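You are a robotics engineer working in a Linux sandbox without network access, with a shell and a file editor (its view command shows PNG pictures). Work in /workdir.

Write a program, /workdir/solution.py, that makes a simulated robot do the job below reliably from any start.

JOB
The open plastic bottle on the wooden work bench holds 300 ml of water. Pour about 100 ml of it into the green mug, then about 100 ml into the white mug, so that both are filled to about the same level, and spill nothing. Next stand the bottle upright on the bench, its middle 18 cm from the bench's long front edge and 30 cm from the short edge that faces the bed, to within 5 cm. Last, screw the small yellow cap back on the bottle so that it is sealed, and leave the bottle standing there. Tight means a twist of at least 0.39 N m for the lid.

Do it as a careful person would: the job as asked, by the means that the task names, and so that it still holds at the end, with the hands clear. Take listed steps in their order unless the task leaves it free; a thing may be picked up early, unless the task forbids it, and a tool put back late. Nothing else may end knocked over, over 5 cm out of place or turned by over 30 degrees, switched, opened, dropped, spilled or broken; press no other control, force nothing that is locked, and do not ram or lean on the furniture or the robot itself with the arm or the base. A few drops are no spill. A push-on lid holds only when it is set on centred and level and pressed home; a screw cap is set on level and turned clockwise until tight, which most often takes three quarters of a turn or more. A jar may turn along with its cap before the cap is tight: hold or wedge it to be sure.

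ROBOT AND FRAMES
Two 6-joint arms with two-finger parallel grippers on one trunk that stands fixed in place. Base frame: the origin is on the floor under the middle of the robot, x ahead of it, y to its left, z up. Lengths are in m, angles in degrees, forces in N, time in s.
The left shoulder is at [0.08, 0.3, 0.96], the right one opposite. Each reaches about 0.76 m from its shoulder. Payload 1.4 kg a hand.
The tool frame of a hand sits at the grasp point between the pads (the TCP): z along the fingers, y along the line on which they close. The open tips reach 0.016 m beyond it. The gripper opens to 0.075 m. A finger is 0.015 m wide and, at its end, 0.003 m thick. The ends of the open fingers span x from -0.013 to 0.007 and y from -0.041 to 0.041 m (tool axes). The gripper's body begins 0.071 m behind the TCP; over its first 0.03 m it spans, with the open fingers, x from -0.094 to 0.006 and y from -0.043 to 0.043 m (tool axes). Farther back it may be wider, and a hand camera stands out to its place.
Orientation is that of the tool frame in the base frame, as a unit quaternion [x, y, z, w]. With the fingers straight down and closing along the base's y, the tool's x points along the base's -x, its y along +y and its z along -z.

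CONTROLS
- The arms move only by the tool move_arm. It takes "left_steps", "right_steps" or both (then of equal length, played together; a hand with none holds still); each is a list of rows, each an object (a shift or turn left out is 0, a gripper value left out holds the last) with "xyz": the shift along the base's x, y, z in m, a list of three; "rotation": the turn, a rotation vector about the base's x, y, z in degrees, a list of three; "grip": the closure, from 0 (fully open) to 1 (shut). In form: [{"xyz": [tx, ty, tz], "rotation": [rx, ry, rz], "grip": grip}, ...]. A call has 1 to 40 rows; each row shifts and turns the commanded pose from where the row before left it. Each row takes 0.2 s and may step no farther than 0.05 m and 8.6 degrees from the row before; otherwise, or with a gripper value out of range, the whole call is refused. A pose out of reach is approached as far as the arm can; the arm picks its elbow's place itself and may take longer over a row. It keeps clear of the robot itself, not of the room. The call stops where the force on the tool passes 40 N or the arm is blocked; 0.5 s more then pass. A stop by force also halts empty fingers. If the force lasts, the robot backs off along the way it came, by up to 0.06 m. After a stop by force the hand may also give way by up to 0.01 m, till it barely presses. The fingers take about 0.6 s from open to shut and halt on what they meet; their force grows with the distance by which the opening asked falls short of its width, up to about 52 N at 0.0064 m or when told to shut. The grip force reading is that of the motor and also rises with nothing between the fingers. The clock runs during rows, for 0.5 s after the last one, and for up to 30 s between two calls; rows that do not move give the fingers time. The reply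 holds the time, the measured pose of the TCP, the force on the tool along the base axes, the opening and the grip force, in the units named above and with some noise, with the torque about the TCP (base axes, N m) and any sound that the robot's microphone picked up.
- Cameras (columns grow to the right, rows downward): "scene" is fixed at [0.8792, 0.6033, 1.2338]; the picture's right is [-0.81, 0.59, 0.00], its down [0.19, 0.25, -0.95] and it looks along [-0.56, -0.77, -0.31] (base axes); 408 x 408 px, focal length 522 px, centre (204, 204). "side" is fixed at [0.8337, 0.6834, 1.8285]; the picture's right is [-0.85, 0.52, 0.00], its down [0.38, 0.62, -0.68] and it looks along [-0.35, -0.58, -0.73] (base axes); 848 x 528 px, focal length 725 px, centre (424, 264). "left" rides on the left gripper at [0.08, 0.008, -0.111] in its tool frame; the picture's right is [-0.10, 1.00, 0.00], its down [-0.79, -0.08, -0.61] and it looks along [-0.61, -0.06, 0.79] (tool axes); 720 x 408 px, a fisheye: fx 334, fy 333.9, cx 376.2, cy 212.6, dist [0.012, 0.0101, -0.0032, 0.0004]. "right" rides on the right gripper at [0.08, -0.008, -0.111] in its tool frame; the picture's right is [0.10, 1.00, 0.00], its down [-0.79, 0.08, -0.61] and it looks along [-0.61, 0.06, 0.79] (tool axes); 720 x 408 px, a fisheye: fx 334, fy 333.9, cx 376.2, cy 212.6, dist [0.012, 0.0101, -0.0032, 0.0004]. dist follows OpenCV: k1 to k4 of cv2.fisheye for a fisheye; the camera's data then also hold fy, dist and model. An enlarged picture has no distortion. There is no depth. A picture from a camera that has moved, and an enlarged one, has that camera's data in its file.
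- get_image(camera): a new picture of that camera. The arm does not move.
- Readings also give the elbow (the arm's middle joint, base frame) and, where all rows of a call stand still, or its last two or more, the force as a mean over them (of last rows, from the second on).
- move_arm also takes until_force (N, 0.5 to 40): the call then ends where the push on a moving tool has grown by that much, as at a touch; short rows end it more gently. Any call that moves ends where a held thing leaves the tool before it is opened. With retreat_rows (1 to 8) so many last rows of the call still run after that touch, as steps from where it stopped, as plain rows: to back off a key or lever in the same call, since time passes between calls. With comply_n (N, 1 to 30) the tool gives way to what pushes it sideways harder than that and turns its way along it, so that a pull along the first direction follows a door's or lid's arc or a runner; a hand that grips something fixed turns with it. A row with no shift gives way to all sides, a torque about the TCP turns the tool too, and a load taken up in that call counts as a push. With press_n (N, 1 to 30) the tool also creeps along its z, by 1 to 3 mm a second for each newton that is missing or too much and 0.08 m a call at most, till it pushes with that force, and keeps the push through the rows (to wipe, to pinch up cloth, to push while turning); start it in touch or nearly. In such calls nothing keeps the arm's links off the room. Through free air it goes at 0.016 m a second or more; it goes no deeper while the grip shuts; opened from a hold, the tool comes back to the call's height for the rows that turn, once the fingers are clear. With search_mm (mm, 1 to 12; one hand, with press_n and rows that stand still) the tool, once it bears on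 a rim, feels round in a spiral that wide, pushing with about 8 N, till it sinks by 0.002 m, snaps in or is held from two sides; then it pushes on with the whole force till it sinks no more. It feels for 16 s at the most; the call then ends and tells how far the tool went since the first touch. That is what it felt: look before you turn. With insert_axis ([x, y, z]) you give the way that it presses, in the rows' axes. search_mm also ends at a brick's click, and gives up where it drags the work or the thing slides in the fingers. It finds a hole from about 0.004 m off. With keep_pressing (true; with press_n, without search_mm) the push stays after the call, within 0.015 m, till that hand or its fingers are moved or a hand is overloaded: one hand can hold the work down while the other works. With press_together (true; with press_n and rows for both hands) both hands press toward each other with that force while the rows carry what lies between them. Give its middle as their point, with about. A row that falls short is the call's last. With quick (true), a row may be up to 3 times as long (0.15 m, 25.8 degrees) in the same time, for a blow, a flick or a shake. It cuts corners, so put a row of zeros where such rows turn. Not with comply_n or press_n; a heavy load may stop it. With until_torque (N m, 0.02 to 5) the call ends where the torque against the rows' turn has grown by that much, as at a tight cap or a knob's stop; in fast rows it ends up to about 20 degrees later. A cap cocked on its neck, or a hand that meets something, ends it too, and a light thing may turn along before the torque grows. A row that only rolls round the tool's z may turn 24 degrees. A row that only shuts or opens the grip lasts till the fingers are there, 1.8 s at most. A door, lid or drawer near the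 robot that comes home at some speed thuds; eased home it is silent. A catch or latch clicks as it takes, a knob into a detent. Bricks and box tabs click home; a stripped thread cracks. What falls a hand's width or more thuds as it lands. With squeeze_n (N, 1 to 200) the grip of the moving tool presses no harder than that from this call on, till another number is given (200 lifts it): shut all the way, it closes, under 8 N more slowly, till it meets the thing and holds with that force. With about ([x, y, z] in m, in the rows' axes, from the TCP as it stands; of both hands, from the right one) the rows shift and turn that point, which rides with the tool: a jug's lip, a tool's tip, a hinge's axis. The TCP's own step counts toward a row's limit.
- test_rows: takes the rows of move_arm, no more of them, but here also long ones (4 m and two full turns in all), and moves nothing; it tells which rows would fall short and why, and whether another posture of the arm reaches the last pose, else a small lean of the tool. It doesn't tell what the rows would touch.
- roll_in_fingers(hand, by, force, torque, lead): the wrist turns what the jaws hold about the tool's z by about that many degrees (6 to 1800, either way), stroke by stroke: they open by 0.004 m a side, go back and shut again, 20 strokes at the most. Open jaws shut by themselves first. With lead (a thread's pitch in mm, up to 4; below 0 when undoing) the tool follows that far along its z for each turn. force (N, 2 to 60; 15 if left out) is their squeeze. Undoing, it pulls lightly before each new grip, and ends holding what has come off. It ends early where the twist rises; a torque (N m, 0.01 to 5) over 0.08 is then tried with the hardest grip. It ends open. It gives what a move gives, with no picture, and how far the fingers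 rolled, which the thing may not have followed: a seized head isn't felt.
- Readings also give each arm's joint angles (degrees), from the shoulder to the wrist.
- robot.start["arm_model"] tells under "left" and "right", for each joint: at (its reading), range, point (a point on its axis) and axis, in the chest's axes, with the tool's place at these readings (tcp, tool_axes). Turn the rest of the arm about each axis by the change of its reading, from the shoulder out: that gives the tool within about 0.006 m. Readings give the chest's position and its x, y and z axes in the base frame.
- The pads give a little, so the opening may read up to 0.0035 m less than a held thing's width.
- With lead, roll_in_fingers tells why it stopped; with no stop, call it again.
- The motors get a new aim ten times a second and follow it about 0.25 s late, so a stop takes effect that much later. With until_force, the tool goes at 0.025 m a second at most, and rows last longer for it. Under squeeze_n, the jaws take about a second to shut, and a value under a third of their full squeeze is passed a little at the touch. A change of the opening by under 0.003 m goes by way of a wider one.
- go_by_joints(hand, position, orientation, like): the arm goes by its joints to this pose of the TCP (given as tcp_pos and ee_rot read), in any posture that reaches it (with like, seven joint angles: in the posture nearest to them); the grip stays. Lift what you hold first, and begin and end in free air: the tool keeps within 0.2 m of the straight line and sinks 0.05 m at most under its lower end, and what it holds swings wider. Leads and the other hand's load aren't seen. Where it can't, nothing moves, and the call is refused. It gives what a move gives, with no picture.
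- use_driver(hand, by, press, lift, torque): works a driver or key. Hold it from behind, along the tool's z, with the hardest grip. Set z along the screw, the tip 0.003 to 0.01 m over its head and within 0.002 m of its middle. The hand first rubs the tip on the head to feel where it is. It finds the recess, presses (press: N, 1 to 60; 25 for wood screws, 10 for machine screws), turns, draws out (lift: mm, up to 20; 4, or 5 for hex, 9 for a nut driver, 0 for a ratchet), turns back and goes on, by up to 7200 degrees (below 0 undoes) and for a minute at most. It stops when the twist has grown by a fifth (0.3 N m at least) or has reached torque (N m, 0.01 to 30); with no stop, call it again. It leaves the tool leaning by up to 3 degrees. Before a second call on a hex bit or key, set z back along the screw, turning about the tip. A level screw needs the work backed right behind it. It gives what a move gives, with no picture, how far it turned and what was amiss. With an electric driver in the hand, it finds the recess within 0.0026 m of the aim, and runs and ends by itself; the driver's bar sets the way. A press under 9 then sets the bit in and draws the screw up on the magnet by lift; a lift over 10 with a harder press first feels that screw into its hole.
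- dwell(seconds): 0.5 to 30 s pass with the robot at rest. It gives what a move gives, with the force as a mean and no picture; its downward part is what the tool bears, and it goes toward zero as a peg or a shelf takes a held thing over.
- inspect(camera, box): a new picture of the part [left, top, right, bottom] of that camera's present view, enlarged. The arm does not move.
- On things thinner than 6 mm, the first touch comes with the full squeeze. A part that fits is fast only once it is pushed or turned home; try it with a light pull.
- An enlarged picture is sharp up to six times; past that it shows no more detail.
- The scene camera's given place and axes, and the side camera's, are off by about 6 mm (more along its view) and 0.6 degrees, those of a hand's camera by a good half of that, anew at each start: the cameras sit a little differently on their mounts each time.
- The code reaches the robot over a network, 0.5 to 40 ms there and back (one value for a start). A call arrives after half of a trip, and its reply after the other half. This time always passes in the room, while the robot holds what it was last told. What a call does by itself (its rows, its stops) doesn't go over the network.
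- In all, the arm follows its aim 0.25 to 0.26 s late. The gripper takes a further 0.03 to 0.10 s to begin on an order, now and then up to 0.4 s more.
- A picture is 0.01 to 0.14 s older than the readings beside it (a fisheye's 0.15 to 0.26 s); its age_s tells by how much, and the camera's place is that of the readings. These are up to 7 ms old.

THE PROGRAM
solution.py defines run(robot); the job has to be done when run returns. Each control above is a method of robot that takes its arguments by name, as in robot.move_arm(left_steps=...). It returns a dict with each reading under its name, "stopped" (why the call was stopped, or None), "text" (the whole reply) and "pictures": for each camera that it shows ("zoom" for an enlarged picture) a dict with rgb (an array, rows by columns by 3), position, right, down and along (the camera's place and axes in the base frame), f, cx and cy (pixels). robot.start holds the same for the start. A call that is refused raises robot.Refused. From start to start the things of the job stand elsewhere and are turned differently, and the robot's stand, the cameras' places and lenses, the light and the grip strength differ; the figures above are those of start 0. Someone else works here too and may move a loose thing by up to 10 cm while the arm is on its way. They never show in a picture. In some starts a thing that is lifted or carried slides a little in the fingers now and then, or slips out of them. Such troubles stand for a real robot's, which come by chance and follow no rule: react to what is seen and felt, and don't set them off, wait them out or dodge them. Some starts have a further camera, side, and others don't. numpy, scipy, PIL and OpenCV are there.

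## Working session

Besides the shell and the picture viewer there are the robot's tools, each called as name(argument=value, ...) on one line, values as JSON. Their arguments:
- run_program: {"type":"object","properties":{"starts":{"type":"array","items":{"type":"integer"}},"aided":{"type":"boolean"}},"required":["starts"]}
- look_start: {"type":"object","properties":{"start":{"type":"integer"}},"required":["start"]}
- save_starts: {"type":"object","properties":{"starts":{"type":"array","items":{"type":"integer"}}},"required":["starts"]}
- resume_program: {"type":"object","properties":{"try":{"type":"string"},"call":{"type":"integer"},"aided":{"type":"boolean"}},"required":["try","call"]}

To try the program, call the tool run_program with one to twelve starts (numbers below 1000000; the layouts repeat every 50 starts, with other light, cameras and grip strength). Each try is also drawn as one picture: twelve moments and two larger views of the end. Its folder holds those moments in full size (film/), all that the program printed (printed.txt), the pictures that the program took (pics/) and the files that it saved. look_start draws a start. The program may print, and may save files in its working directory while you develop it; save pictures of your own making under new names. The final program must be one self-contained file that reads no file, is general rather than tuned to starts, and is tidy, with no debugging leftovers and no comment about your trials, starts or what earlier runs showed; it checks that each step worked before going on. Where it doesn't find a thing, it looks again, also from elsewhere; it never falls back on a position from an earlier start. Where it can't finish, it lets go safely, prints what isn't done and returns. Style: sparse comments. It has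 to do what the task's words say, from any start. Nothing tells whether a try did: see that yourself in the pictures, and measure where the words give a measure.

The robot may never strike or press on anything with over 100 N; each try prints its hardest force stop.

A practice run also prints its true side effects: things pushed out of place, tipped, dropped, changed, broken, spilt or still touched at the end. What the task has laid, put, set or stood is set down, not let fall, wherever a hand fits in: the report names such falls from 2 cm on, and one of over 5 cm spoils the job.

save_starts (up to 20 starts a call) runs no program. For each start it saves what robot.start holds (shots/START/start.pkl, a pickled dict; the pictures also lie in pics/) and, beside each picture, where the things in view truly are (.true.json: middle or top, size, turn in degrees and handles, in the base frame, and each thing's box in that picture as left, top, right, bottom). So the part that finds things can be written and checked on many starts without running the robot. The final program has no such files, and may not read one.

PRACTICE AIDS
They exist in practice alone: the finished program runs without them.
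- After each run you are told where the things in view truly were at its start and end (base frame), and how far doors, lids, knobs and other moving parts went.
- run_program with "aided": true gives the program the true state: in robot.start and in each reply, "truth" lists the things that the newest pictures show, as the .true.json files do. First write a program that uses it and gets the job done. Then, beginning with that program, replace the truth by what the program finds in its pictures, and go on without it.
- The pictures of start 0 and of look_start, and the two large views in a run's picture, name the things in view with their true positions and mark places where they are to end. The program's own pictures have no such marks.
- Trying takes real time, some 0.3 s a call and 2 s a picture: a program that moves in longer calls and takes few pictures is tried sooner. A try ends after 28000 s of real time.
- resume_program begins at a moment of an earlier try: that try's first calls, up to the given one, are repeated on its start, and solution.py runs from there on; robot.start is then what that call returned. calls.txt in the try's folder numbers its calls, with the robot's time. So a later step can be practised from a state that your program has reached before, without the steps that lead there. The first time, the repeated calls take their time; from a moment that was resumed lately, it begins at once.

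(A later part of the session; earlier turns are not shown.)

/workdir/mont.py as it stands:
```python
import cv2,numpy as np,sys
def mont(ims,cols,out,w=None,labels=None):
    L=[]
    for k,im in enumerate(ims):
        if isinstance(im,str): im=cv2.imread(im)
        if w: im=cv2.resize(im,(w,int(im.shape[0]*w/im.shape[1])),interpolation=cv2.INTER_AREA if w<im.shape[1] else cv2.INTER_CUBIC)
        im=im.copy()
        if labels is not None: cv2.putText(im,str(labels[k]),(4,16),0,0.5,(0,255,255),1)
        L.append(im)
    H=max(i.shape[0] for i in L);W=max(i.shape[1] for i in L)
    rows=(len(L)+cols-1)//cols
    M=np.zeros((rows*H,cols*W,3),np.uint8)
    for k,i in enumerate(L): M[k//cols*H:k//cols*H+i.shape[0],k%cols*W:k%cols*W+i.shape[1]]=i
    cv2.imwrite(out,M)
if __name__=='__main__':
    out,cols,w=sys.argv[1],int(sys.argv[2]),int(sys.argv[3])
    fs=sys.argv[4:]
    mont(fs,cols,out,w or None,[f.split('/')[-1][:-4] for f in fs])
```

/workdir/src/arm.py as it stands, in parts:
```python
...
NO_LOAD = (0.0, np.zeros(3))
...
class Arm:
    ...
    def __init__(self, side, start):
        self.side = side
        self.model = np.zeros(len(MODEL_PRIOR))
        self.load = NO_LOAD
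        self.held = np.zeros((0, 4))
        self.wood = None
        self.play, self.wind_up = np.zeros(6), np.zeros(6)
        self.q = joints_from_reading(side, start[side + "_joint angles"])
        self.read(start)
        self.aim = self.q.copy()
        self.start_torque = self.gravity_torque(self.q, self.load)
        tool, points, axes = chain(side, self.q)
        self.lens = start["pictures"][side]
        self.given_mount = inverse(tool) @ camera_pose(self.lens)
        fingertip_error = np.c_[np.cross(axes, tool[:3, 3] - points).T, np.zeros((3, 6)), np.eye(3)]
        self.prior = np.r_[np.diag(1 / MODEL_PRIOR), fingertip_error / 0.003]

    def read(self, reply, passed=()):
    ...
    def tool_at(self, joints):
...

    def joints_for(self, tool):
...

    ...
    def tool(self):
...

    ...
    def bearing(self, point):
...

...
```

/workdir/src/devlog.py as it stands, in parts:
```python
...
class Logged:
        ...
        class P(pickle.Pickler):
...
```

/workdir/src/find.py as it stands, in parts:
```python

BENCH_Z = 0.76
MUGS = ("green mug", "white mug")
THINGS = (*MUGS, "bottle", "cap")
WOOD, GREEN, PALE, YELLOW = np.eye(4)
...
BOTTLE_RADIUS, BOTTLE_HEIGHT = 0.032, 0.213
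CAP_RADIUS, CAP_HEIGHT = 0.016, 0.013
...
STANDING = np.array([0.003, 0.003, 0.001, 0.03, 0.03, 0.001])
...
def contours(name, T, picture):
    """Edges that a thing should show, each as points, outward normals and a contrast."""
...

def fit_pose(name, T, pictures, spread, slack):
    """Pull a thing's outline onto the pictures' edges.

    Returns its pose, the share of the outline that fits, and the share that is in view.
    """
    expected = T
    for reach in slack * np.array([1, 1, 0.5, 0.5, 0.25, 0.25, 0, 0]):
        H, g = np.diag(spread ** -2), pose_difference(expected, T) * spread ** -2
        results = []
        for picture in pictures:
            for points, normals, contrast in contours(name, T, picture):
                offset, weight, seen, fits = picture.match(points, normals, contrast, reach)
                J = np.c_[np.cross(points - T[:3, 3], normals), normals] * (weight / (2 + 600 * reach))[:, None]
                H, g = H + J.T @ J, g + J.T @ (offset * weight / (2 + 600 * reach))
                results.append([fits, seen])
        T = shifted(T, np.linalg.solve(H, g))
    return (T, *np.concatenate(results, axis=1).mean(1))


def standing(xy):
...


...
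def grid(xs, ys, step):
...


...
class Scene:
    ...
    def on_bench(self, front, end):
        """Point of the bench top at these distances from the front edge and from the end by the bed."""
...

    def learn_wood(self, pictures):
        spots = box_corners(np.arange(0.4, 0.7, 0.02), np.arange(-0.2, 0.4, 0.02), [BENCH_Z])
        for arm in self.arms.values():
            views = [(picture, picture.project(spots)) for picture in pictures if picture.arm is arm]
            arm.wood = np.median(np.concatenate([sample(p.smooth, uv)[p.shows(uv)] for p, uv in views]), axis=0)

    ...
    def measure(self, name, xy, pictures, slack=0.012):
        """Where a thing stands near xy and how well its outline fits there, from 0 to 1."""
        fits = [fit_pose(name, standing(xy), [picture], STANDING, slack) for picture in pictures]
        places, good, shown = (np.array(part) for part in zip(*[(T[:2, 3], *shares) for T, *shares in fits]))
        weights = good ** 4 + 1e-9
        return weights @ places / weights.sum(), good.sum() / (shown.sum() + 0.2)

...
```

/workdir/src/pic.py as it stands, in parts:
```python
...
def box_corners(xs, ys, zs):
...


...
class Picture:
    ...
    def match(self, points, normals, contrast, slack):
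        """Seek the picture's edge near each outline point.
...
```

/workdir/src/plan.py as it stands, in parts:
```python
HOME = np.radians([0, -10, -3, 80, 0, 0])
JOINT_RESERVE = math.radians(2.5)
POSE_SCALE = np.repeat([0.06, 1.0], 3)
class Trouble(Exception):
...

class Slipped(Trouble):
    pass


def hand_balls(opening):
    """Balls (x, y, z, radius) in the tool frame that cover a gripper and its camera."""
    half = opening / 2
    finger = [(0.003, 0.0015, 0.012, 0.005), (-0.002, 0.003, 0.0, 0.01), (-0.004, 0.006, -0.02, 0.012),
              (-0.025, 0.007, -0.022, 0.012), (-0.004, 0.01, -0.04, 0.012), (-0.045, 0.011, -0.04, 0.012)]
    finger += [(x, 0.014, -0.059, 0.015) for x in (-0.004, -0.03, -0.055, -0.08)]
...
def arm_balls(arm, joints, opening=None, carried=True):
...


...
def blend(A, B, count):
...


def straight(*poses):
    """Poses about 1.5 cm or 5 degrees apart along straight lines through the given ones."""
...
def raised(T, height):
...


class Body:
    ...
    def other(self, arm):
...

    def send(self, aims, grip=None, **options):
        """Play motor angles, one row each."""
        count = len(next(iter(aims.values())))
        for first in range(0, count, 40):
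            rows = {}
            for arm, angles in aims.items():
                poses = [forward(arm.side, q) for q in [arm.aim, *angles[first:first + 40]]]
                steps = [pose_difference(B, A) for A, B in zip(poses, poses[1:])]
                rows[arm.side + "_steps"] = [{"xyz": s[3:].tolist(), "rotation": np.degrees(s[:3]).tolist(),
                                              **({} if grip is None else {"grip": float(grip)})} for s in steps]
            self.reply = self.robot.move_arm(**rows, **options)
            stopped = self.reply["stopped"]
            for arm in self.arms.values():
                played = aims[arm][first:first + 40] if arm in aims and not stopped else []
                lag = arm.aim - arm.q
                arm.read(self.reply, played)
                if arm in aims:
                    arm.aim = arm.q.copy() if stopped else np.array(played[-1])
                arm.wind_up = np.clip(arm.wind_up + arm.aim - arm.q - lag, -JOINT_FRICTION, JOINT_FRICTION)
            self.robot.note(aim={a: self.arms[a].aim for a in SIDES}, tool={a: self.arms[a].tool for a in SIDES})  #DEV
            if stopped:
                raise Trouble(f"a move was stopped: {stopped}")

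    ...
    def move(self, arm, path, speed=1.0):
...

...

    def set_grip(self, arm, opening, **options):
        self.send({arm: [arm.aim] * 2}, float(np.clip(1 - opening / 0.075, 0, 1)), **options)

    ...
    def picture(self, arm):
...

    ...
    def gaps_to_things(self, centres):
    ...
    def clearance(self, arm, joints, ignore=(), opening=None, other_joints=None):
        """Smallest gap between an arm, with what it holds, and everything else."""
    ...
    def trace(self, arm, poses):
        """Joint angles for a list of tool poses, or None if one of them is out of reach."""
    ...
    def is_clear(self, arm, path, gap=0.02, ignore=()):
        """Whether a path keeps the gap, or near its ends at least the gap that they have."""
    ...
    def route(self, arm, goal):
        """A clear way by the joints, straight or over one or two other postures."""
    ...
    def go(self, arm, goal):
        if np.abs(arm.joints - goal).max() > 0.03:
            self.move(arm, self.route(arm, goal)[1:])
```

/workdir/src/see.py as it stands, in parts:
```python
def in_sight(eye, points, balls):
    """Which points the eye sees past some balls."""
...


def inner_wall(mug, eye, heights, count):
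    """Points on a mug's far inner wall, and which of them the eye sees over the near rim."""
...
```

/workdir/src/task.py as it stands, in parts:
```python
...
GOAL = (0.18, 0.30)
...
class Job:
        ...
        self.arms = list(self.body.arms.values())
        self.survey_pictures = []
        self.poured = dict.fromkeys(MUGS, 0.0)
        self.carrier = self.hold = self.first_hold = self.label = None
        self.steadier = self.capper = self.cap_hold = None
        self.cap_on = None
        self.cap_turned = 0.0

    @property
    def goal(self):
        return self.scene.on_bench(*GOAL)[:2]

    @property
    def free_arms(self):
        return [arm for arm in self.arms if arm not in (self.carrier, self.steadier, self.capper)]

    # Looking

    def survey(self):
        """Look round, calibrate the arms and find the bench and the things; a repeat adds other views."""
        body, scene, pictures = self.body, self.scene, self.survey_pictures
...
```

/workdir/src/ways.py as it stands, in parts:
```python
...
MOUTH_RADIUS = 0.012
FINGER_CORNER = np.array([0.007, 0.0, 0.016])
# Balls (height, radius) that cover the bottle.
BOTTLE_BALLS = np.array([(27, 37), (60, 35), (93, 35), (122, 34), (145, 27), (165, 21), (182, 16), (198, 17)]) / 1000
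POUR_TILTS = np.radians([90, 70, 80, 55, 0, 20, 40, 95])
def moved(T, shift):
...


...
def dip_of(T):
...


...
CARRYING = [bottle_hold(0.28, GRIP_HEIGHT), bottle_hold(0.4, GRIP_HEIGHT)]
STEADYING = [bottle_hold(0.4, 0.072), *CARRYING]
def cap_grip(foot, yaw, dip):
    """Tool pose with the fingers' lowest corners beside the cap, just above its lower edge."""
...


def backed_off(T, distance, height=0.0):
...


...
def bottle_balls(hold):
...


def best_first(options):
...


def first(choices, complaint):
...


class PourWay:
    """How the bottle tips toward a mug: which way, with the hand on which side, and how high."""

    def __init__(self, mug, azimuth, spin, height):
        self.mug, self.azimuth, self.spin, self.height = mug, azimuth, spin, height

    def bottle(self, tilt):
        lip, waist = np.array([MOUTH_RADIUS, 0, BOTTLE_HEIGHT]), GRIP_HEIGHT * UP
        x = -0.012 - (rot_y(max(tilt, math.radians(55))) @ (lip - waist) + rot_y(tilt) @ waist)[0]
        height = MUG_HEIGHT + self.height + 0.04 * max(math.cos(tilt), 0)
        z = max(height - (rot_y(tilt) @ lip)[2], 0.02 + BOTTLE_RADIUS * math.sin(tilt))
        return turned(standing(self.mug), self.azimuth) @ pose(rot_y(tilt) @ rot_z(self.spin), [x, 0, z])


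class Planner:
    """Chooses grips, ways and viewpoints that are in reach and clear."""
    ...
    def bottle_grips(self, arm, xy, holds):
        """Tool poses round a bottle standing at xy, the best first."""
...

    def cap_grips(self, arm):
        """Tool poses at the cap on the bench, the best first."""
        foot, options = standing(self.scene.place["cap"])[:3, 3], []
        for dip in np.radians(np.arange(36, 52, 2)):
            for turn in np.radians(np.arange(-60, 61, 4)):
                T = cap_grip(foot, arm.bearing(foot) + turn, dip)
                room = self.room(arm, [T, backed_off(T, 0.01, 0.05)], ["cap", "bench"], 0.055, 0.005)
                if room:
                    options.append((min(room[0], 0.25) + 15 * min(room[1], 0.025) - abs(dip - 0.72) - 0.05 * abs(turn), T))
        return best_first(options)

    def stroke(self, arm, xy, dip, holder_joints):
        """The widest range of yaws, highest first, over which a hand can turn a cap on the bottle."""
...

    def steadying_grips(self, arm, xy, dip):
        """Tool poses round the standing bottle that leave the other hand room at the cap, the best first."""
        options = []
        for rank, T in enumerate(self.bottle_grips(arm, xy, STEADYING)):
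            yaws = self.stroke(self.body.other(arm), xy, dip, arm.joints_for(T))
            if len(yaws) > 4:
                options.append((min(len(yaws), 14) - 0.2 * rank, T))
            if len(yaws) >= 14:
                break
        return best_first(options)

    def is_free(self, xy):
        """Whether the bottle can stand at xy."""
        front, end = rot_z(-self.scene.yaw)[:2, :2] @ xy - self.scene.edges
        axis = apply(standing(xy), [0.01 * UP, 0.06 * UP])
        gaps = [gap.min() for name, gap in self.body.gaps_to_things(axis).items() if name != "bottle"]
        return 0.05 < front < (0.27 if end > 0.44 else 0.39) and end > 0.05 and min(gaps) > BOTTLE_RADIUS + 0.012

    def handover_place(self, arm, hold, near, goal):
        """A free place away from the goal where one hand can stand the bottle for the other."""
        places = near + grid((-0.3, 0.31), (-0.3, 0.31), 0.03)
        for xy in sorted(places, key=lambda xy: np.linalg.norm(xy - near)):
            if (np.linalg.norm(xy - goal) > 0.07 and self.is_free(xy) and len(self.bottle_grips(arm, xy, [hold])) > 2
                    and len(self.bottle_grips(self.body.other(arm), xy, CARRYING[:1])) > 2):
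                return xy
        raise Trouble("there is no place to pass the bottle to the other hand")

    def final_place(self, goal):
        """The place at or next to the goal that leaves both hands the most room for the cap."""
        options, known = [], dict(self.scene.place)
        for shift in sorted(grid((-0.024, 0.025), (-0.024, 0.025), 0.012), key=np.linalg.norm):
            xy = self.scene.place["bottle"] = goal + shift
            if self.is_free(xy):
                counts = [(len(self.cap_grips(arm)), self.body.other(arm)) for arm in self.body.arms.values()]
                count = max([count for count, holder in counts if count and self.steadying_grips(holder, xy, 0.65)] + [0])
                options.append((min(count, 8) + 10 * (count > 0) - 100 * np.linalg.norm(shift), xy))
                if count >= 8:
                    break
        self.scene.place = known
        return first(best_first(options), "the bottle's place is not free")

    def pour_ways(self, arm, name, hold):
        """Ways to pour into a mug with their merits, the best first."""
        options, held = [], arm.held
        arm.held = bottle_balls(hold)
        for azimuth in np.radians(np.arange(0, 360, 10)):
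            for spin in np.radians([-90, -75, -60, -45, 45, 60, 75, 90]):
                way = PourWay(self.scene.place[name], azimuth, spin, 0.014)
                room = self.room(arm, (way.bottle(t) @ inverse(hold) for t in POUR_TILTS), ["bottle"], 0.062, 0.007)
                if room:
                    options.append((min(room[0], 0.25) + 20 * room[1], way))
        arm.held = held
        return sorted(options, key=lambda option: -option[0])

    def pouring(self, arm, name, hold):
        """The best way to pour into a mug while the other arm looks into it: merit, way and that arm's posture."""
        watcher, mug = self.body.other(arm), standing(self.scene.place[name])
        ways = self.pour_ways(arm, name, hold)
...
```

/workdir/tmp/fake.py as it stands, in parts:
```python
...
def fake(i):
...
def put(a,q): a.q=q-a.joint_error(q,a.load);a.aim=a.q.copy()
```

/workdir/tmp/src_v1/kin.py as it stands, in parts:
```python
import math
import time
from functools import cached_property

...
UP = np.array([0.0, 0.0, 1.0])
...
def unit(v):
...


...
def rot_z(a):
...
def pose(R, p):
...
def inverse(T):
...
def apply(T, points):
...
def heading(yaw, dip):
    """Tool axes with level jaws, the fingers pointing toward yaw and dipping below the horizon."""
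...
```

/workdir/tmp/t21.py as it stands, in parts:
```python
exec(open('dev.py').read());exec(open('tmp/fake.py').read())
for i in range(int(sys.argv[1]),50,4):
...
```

View /workdir/tmp/m.png

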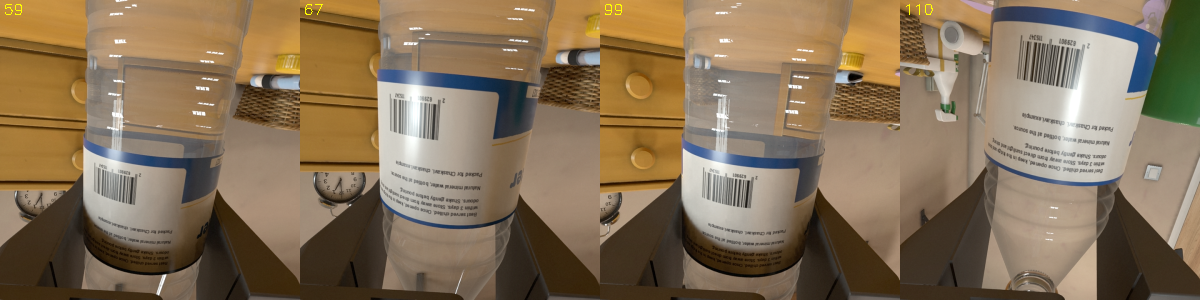

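```bash
cd /workdir; cp -r src tmp/src_021; python3 - <<'E'
def sub(p,*pairs):
    s=open(p).read()
    for a,b in pairs:
        assert s.count(a)==1,(p,a,s.count(a))
        s=s.replace(a,b)
    open(p,'w').write(s)
open('tmp/sub.py','w').write('''def sub(p,*pairs):
    p='/workdir/src/'+p;s=open(p).read()
    for a,b in pairs:
        assert s.count(a)==1,(p,a,s.count(a))
        s=s.replace(a,b)
    open(p,'w').write(s)
def fn(p,name,new):
    import re
    p='/workdir/src/'+p;s=open(p).read()
    m=list(re.finditer(r'^( *)def %s\\(.*?\\n(?=\\n+\\\\1?\\\\S|\\\\Z)'%name,s,re.S|re.M)) if 0 else None
    L=s.split('\\n');i=[k for k,l in enumerate(L) if l.lstrip().startswith('def '+name+'(')];assert len(i)==1,(name,i);i=i[0]
    ind=len(L[i])-len(L[i].lstrip());j=i+1
    while j<len(L) and (not L[j].strip() or len(L[j])-len(L[j].lstrip())>ind): j+=1
    while not L[j-1].strip(): j-=1
    L[i:j]=new.strip('\\n').split('\\n') if new.strip() else []
    if not new.strip(): del L[i]
    open(p,'w').write('\\n'.join(L))
''')
E
python3 - <<'E'
exec(open('/workdir/tmp/sub.py').read())
sub('kin.py',("import math\nimport time\n","import math\nfrom contextlib import contextmanager, suppress\n"))
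sub('arm.py',("        self.aim = self.q.copy()\n","        self.aim, self.was_stopped = self.q.copy(), False\n"))
sub('plan.py',
("class Slipped(Trouble):\n    pass\n","""class Slipped(Trouble):
    pass


class Missing(Trouble):
    def __init__(self, name):
        super().__init__(f"the {name} does not show where it was")
        self.name = name
"""),
("""            self.reply = self.robot.move_arm(**rows, **options)
""","""            try:
                self.reply = self.robot.move_arm(**rows, **options)
            except self.robot.Refused as refusal:
                raise Trouble(f"a move was refused: {refusal}") from refusal
"""),
("""                    arm.aim = arm.q.copy() if stopped else np.array(played[-1])
""","""                    arm.aim = arm.q.copy() if stopped else np.array(played[-1])
                    arm.was_stopped |= bool(stopped)
"""),
("""    def set_grip(self""",'''    @contextmanager
    def pressing(self, arm, newtons):
        """Within this, moves aim so far past their poses that the soft joints press the fingertips down."""
        arm.load = (-newtons / 9.81, FINGER_CORNER)
        try:
            yield
        finally:
            arm.load = NO_LOAD

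    def set_grip(self'''),
("""            self.move(arm, self.route(arm, goal)[1:])
""","""            self.move(arm, self.route(arm, goal)[1:])

    def go_home(self, arm):
        self.go(arm, HOME)
        if arm.was_stopped:
            arm.aim, arm.was_stopped = arm.q.copy(), False
"""),
("JOINT_RESERVE = ","FINGER_CORNER = np.array([0.007, 0.0, 0.016])\nJOINT_RESERVE = "))
sub('ways.py',("FINGER_CORNER = np.array([0.007, 0.0, 0.016])\n",""))
sub('find.py',("def fit_pose(name, T, pictures, spread, slack):\n    \"\"\"Pull a thing's outline onto the pictures' edges.","def fit_pose(name, T, picture, spread, slack):\n    \"\"\"Pull a thing's outline onto a picture's edges."),
("""        for picture in pictures:
            for points, normals, contrast in contours(name, T, picture):
                offset, weight, seen, fits = picture.match(points, normals, contrast, reach)
                J = np.c_[np.cross(points - T[:3, 3], normals), normals] * (weight / (2 + 600 * reach))[:, None]
                H, g = H + J.T @ J, g + J.T @ (offset * weight / (2 + 600 * reach))
                results.append([fits, seen])
""","""        for points, normals, contrast in contours(name, T, picture):
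            offset, weight, seen, fits = picture.match(points, normals, contrast, reach)
            weight = weight / (2 + 600 * reach)
            J = np.c_[np.cross(points - T[:3, 3], normals), normals] * weight[:, None]
            H, g = H + J.T @ J, g + J.T @ (offset * weight)
            results.append([fits, seen])
"""),("standing(xy), [picture], STANDING","standing(xy), picture, STANDING"))
fn('ways.py','room','''
    def room(self, arm, poses, ignore, opening, least, other_joints=None):
        """Joint reserve and gap along some poses, or None where one of them is out of reach or blocked."""
        path, reserve, gap = [], math.pi, 1.0
        ignore = [*ignore, "other arm"] if other_joints is None else ignore
        for T in poses:
            path.append(arm.joints_for(T))
            reserve = min(reserve, self.body.reserve(arm, path[-1]))
            if reserve < JOINT_RESERVE + 0.03:
                return None
        for joints in path:
            gap = min(gap, self.body.clearance(arm, joints, ignore, opening, other_joints))
            if gap < least:
                return None
        return reserve, gap
''')
fn('ways.py','cap_grips','''
    def cap_grips(self, arm, other_joints=None):
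        """Tool poses at the cap on the bench, the best first."""
        foot, options = standing(self.scene.place["cap"])[:3, 3], []
        for dip in np.radians(np.arange(36, 52, 2)):
            for turn in np.radians(np.arange(-60, 61, 4)):
                T = cap_grip(foot, arm.bearing(foot) + turn, dip)
                room = self.room(arm, [T, backed_off(T, 0.01, 0.05)], ["cap", "bench"], 0.055, 0.005, other_joints)
                if room:
                    options.append((min(room[0], 0.25) + 15 * min(room[1], 0.025) - abs(dip - 0.72) - 0.05 * abs(turn), T))
        return best_first(options)

    def cap_pulls(self):
        """Ways to draw the cap nearer with a flat hand's fingertip on it: arm, first and last pose, the best first."""
        top, options = apply(standing(self.scene.place["cap"]), (CAP_HEIGHT + 0.002) * UP), []
        for arm in self.body.arms.values():
            pull = rot_z(arm.bearing(top)) @ [-0.045, 0, 0]
            for turn, dip, roll in np.radians(box_corners(range(-40, 41, 5), (27, 33, 39), (-90, 90))):
                R = heading(arm.bearing(top) + turn, dip) @ rot_z(roll)
                T = pose(R, top - R @ [0.002, 0, 0.015])
                room = self.room(arm, [T, raised(T, 0.04), moved(T, pull)], ["cap", "bench"], 0.0, 0.005)
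                if room:
                    options.append((min(room[0], 0.25) + 15 * min(room[1], 0.025) + 0.1 * dip, (arm, T, moved(T, pull))))
        return best_first(options)
''')
fn('ways.py','steadying_grips','''
    def capping(self, xy):
        """Ways to close the bottle at xy, the best first: the cap's arm, its grip, and the other's grip on the bottle."""
        options = []
        for arm in self.body.arms.values():
            holder, grips = self.body.other(arm), self.cap_grips(arm)
            for rank, T in enumerate(self.bottle_grips(holder, xy, STEADYING) if grips else []):
                yaws = self.stroke(arm, xy, dip_of(grips[0]), holder.joints_for(T))
                free = self.cap_grips(arm, holder.joints_for(T)) if len(yaws) > 4 else []
                if free:
                    options.append((min(len(yaws), 14) + min(len(free), 4) - 0.2 * rank, (arm, free, T)))
                    if len(yaws) >= 14:
                        break
        return best_first(options)

    def over_bench(self, xy):
        return (rot_z(-self.scene.yaw)[:2, :2] @ xy - self.scene.edges).min() > 0.04
''')
fn('ways.py','is_free','''
    def is_free(self, xy):
        """Whether the bottle can stand at xy."""
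        front, end = rot_z(-self.scene.yaw)[:2, :2] @ xy - self.scene.edges
        axis = apply(standing(xy), [0.01 * UP, 0.06 * UP])
        gaps = [gap.min() for name, gap in self.body.gaps_to_things(axis).items() if name != "bottle"]
        return self.over_bench(xy) and front < (0.27 if end > 0.44 else 0.39) and min(gaps) > BOTTLE_RADIUS + 0.012
''')
fn('ways.py','handover_place','''
    def resting_place(self, near, holds):
        """The nearest free place at which each of some arms can have its hold on the bottle."""
        places = near + grid((-0.3, 0.31), (-0.3, 0.31), 0.03)
        for xy in sorted(places, key=lambda xy: np.linalg.norm(xy - near)):
            if self.is_free(xy) and all(len(self.bottle_grips(arm, xy, [hold])) > 2 for arm, hold in holds):
                return xy
        raise Trouble("there is no free place for the bottle")
''')
fn('ways.py','final_place','''
    def final_place(self, goal):
        """The place at or next to the goal that leaves both hands the most room for the cap."""
        options, known = [], dict(self.scene.place)
        for shift in sorted(grid((-0.036, 0.037), (-0.036, 0.037), 0.012), key=np.linalg.norm):
            xy = self.scene.place["bottle"] = goal + shift
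            if np.linalg.norm(shift) < 0.037 and self.is_free(xy):
                count = max([len(way[1]) for way in self.capping(xy)] + [0]) if "cap" in known else 8
                options.append((min(count, 6) + 10 * (count > 0) - 200 * np.linalg.norm(shift), xy))
                if count >= 4:
                    break
        self.scene.place = known
        return first(best_first(options), "the bottle's place is not free")
''')
sub('ways.py',("""                    options.append((min(room[0], 0.25) + 20 * room[1], way))""",
"""                    options.append((min(room[0], 0.25) + 20 * room[1] + 0.25 * self.over_bench(way.bottle(0)[:2, 3]), way))"""))
fn('ways.py','carry','''
    def carry(self, arm, goals):
        """A clear path to one of some poses that keeps the hand level, as low and direct as may be."""
        start = arm.tool
        options = [(lift, shift, rank) for lift in (0.0, 0.03, 0.06, 0.1, 0.14) for rank in range(len(goals))
                   for shift in grid((-0.15, 0.21), (-0.15, 0.16), 0.05)]
        for lift, shift, rank in sorted(options, key=lambda option: 4 * option[0] + np.linalg.norm(option[1]) + 0.04 * option[2]):
            goal = goals[rank]
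            level = max(min(start[2, 3], goal[2, 3]) + lift, start[2, 3], goal[2, 3])
            vias = [raised(T, level - T[2, 3]) for T in (start, moved(blend(start, goal, 2)[0], [*shift, 0]), goal)]
            path = self.body.trace(arm, straight(start, *vias, goal)) if self.over_bench(vias[1][:2, 3]) else None
            if path and self.body.is_clear(arm, path, 0.016):
                return path
        raise Trouble("there is no clear way for the bottle")
''')
E
cat > tmp/t22.py <<'E'
exec(open('dev.py').read());exec(open('tmp/fake.py').read())
for i in range(int(sys.argv[1]),50,int(sys.argv[2])):
    B=fake(i)
    if B is None: print(i,'?');continue
    PL=Planner(B);S=B.scene;hold=CARRYING[0];t=time.time();goal=S.on_bench(*GOAL)[:2];out=[];car=None
    def pick(a):
        global car
        T=PL.bottle_grips(a,S.place['bottle'],CARRYING)[0];del S.place['bottle'];put(a,a.joints_for(raised(T,0.02)));a.held=bottle_balls(hold);a.opening=0.06;car=a
    def carry(goals,tag):
        t=time.time();P=PL.carry(car,goals);put(car,P[-1]);X=np.array([(car.tool_at(q)@hold)[:3,3] for q in P])
        out.append(f"{tag}{(X[:,2].max()-BENCH_Z)*100:.0f}"+('' if all(PL.over_bench(x[:2]) for x in X) else '!')+(f'({time.time()-t:.0f}s)' if time.time()-t>4 else ''))
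    def stand(xy):
        global car
        carry([raised(T,0.02) for T in PL.bottle_grips(car,xy,[hold])[:4]],'s');S.place['bottle']=xy;car.held=car.held[:0];car.opening=0.075;put(car,HOME);car=None
    def take(a):
        o=B.other(a)
        if car is a: return
        if not car and not PL.bottle_grips(a,S.place['bottle'],CARRYING): pick(o)
        if car: stand(PL.resting_place(((o.tool@hold)[:2,3]+2*goal)/3,[(o,hold),(a,hold)]))
        pick(a)
    try:
        for n in MUGS:
            R={a:PL.pouring(a,n,hold) for a in B.arms.values()};usual=car or B.arms['right']
            a=max(R,key=lambda a:R[a][0]*(1.1 if a is usual else 1));take(a)
            carry([R[a][1].bottle(0)@inverse(hold)],f"{a.side[0].upper()} {R[a][0]:.2f} az{deg(R[a][1].azimuth):.0f} h")
        xy=PL.final_place(goal);stand(xy);C=PL.capping(xy);out.append(f"{(xy-goal).round(3)} "+(f"{C[0][0].side} {len(C[0][1])}" if C else f"pulls {len(PL.cap_pulls())}"))
    except Trouble as e: out.append(str(e))
    print(f'{i:2d}',' | '.join(out),round(time.time()-t),flush=True)
E
(python3 tmp/t22.py 0 2 > tmp/o0.txt & python3 tmp/t22.py 1 2 > tmp/o1.txt; wait); sort -n tmp/o0.txt tmp/o1.txt
```

```text
Traceback (most recent call last):
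  File "/workdir/tmp/t22.py", line 5, in <module>
    PL=Planner(B);S=B.scene;hold=CARRYING[0];t=time.time();goal=S.on_bench(*GOAL)[:2];out=[];car=None
                                               ^^^^
NameError: name 'time' is not defined. Did you forget to import 'time'?
Traceback (most recent call last):
  File "/workdir/tmp/t22.py", line 5, in <module>
    PL=Planner(B);S=B.scene;hold=CARRYING[0];t=time.time();goal=S.on_bench(*GOAL)[:2];out=[];car=None
                                               ^^^^
NameError: name 'time' is not defined. Did you forget to import 'time'?
```

```bash
cd /workdir; sed -i '1s/import sys,glob,pickle,os/import sys,glob,pickle,os,time/' dev.py; (timeout 560 python3 tmp/t22.py 0 2 > tmp/o0.txt & timeout 560 python3 tmp/t22.py 1 2 > tmp/o1.txt; wait); sort -n tmp/o0.txt tmp/o1.txt
```

```text
 0 R 1.29 az130 h2 | s2 | L 1.30 az210 h2 | s2 | [0. 0.] left 99 4
 1 R 1.29 az140 h2 | R 1.18 az300 h2 | s2 | [0. 0.] right 4 7
 2 R 1.30 az0 h2 | R 1.29 az120 h2 | s12(5s) | [0. 0.] right 15 12
 3 R 1.29 az130 h2 | R 1.24 az340 h2 | s2 | [0. 0.] left 85 4
 4 R 1.29 az140 h2 | R 1.11 az0 h2 | s2 | [0. 0.] right 4 4
 5 R 1.27 az150 h2 | R 1.28 az320 h2 | s2 | [0. 0.] left 162 7
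 6 L 1.28 az280 h2 | s2 | R 1.24 az340 h2 | s2 | [0. 0.] left 79 4
 7 R 1.29 az130 h2 | R 1.28 az320 h2 | s2 | [0. 0.] left 162 7
 8 R 1.29 az130 h2 | R 1.06 az320 h2 | s2 | [0. 0.] left 46 3
 9 R 1.19 az90 h2 | R 1.23 az350 h2 | s2 | [0. 0.] left 46 3
10 R 1.27 az130 h2 | R 1.24 az340 h2 | s2 | [0. 0.] left 46 3
11 R 1.29 az90 h2 | R 1.21 az110 h2 | s2 | [0. 0.] right 5 6
12 L 1.30 az280 h2 | L 1.29 az220 h8 | s2 | [0. 0.] right 4 6
13 R 1.29 az130 h2 | s2 | L 1.29 az240 h2 | s2 | [0. 0.] left 85 4
14 there is no clear way for the bottle 3
15 R 1.29 az90 h2 | R 1.25 az330 h2 | s2 | [0. 0.] left 20 3
16 R 1.29 az130 h2 | R 1.18 az330 h2 | s2 | [0. 0.] right 52 6
17 R 1.29 az140 h2 | R 1.13 az350 h2 | s2 | [0. 0.] left 162 4
18 L 1.30 az280 h12 | L 1.29 az230 h2 | s2 | [0. 0.] left 167 6
19 L 1.26 az280 h12 | s12(5s) | R 1.18 az320 h2 | s2 | [0. 0.] left 119 10
20 R 1.29 az320 h2 | R 1.16 az0 h2! | s2 | [0. 0.] left 73 6
21 L 1.30 az270 h12 | s12 | R 1.02 az100 h2! | s2! | [0. 0.] pulls 22 8
22 R 1.29 az140 h2 | R 1.29 az100 h2 | s2 | [0. 0.] left 154 7
23 R 1.29 az130 h2 | R 1.00 az90 h2! | s12! | [0. 0.] right 5 9
24 R 1.20 az130 h2 | R 1.28 az320 h2 | s2 | [0. 0.] left 167 4
25 L 1.27 az260 h8 | L 1.26 az230 h12 | s2 | [0. 0.] left 85 7
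26 R 1.29 az130 h2 | R 1.26 az120 h2 | s12(4s) | [0. 0.] right 39 11
27 R 1.29 az150 h2 | R 1.20 az340 h2 | s2 | [0. 0.] right 4 4
28 L 1.28 az20 h2 | L 1.29 az240 h2 | s2 | [0. 0.] left 62 4
29 R 1.29 az130 h2 | R 1.24 az340 h2 | s2 | [0. 0.] left 9 3
30 R 1.29 az130 h2 | s2 | L 1.29 az240 h2 | s2 | [0. 0.] left 3 15
31 R 1.29 az140 h2 | R 1.26 az60 h2 | s8 | [0. 0.] right 5 6
32 R 1.29 az90 h2 | R 1.28 az300 h2 | s2 | [0. 0.] left 183 5
33 R 1.29 az130 h2 | R 1.18 az310 h2 | s2 | [0. 0.] left 138 5
34 R 1.29 az140 h2 | s2 | L 1.29 az260 h2 | s2 | [0. 0.] right 3 6
35 L 1.26 az270 h12 | L 1.28 az240 h12 | s2 | [0. 0.] left 85 7
36 R 1.29 az140 h2 | R 1.03 az80 h2! | s2! | [0. 0.] left 165 5
37 R 1.29 az150 h2 | R 1.10 az290 h2 | s2 | [0. 0.] right 46 6
38 L 1.30 az270 h8 | L 1.30 az20 h8! | s2 | [0. 0.] right 3 9
39 L 1.30 az270 h12 | L 1.29 az240 h8 | s2 | [0. 0.] right 19 7
40 R 1.29 az140 h2 | R 1.26 az350 h2 | s2 | [0. 0.] left 119 4
41 R 1.29 az120 h2 | R 1.18 az310 h2 | s2 | [0. 0.] left 45 6
42 R 1.29 az140 h2 | R 1.25 az340 h2 | s2 | [0. 0.] left 39 4
43 R 1.29 az130 h2 | R 1.18 az310 h2 | s2 | [0. 0.] left 162 6
44 L 1.30 az280 h12 | s12(4s) | R 1.24 az340 h2 | s2 | [0. 0.] left 46 8
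45 R 1.29 az120 h2 | s2 | L 1.29 az220 h2 | s2 | [0. 0.] right 52 6
46 R 1.26 az150 h2 | s2 | L 1.27 az210 h2 | s2 | [0. 0.] right 4 6
47 L 1.30 az280 h8 | L 1.30 az220 h2 | s2 | [0. 0.] left 165 5
48 L 1.24 az290 h12 | L 1.27 az210 h2! | s2 | [0. 0.] left 166 4
49 R 1.29 az130 h2 | R 1.03 az80 h8! | s12! | [0. 0.] right 4 8
```

```bash
cd /workdir; python3 - <<'E'
exec(open('/workdir/tmp/sub.py').read())
fn('ways.py','pour_ways','''
    def pour_ways(self, arm, name, hold):
        """Ways to pour into a mug, with merits that favour the bottle over the bench and on the mug's inner side."""
        options, held, mug = [], arm.held, self.scene.place[name]
        arm.held = bottle_balls(hold)
        for azimuth in np.radians(np.arange(0, 360, 10)):
            for spin in np.radians([-90, -75, -60, -45, 45, 60, 75, 90]):
                way = PourWay(mug, azimuth, spin)
                room = self.room(arm, (way.bottle(t) @ inverse(hold) for t in POUR_TILTS), ["bottle"], 0.062, 0.007)
                if room:
                    xy = way.bottle(0)[:2, 3]
                    handy = 0.25 * self.over_bench(xy) + 0.07 * unit(xy - mug) @ unit(self.scene.goal - mug)
                    options.append((min(room[0], 0.25) + 20 * room[1] + handy, way))
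        arm.held = held
        return options
''')
fn('ways.py','pouring','''
    def pourings(self, arm, name, hold):
        """Ways to pour into a mug while the other arm looks into it: merit, then arm, way and the other's posture."""
        watcher, mug = self.body.other(arm), standing(self.scene.place[name])
        ways, options = self.pour_ways(arm, name, hold), []
        views = self.views(watcher, apply(mug, 0.08 * UP), (44, 75), (0.17, 0.5)) if ways else []
        walls = [wall[seen] for _, eye in views for wall, seen in [inner_wall(mug, eye, 0.024, 12)]]
        for merit, way in ways:
            busy = [arm.joints_for(way.bottle(tilt) @ inverse(hold)) for tilt in POUR_TILTS]
            balls = np.r_[np.c_[arm_balls(arm, busy[0], 0.062, False)], bottle_balls(way.bottle(POUR_TILTS[0]))]
            counts = [in_sight(eye, wall, balls + [0, 0, 0, 0.004]).sum() for (_, eye), wall in zip(views, walls)]
            rated = [(0.06 * min(count, 9) + 0.3 * (0.5 - np.linalg.norm(eye - mug[:3, 3])), joints)
                     for count, (joints, eye) in zip(counts, views) if count >= 3]
            for worth, joints in sorted(rated, key=lambda view: -view[0]):
                if all(self.body.clearance(watcher, joints, ["bottle"], other_joints=q) > 0.02 for q in busy):
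                    options.append((merit + worth, (arm, way, joints)))
                    break
        return options
''')
sub('ways.py',
('''    """How the bottle tips toward a mug: which way, with the hand on which side, and how high."""

    def __init__(self, mug, azimuth, spin, height):
        self.mug, self.azimuth, self.spin, self.height = mug, azimuth, spin, height
''','''    """How the bottle tips toward a mug, its lip just over the rim: which way, and with the hand on which side."""

    def __init__(self, mug, azimuth, spin):
        self.mug, self.azimuth, self.spin = mug, azimuth, spin
'''),("MUG_HEIGHT + self.height + 0.04","MUG_HEIGHT + 0.014 + 0.04"),
("min(len(yaws), 14) + min(len(free), 4) - 0.2 * rank, (arm, free, T)))\n                    if len(yaws) >= 14:","min(len(yaws), 13) + 0.3 * min(len(free), 20) - 0.2 * rank, (arm, free, T)))\n                    if len(yaws) >= 13:"),
('''        raise Trouble("there is no clear way for the bottle")''','''        return None'''))
sub('find.py',('''    def learn_wood(''','''    @property
    def goal(self):
        return self.on_bench(*GOAL)[:2]

    def learn_wood('''),("BENCH_Z = 0.76\n","BENCH_Z = 0.76\nGOAL = (0.18, 0.30)\n"))
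s=open('tmp/t22.py').read()
a=s.index("            R={a:PL.pouring");b=s.index("        xy=PL.final_place")
s=s[:a]+'''            usual=car or B.arms['right']
            R=sorted([(m+0.08*(a is usual),w) for a in B.arms.values() for m,w in PL.pourings(a,n,hold)],key=lambda o:-o[0])
            a=R[0][1][0];take(a)
            for k,(m,(b,way,view)) in enumerate(R):
                if b is a and PL.carry(a,[way.bottle(0)@inverse(hold)]): break
            carry([way.bottle(0)@inverse(hold)],f"{a.side[0].upper()}{k or ''} {m:.2f} az{deg(way.azimuth):.0f} h")
'''+s[b:]
open('tmp/t22.py','w').write(s)
E
(timeout 560 python3 tmp/t22.py 0 2 > tmp/o0.txt & timeout 560 python3 tmp/t22.py 1 2 > tmp/o1.txt; wait); sort -n tmp/o0.txt tmp/o1.txt | sed 's/\[0. 0.\]//' | grep -E "!|h8|h12|h5|s12|s8|s5|[LR][0-9]|no |pull|right"
```

```text
 2 R 1.41 az140 h5 | R 1.40 az310 h5 | s2 |  right 15 9
 6 L 1.22 az290 h2 | s5! | R 1.27 az340 h2 | s2 |  left 79 5
11 R 1.44 az90 h2 | s2 | L 1.36 az250 h2 | s2 |  right 5 5
16 R 1.42 az130 h2 | s2 | L 1.35 az260 h2 | s2 |  right 52 7
18 L 1.23 az280 h12 | L 1.44 az270 h12 | s2 |  left 167 10
19 L 1.19 az280 h12 | s12(5s) | R 1.22 az310 h2 | s2 |  left 119 12
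20 R 1.41 az120 h2 | R 1.25 az0 h8 | s2 |  left 73 9
21 L 1.23 az270 h12 | s12 | R 0.95 az100 h2! | s2! |  pulls 22 11
25 L 1.20 az260 h8 | L 1.40 az230 h12 | s2 |  left 85 10
31 R 1.44 az130 h2 | R 1.28 az60 h2! | s8 |  left 108 8
35 L 1.19 az270 h12 | L 1.40 az240 h12 | s2 |  left 85 9
36 R 1.44 az110 h2 | R 1.05 az80 h2! | s2! |  left 162 4
37 R 1.43 az150 h2 | R 1.24 az290 h2 | s2 |  right 46 8
38 R 1.30 az130 h2 | R 1.39 az330 h2 | s2 |  right 3 8
39 L 1.23 az280 h12 | L 1.44 az270 h2 | s2 |  right 19 10
44 L 1.23 az270 h8 | s12(5s) | R 1.28 az340 h2 | s2 |  left 46 10
45 R 1.44 az70 h2 | s2 | L 1.36 az250 h2 | s2 |  right 52 8
47 L 1.23 az280 h8 | L 1.43 az220 h2 | s2 |  left 162 7
```

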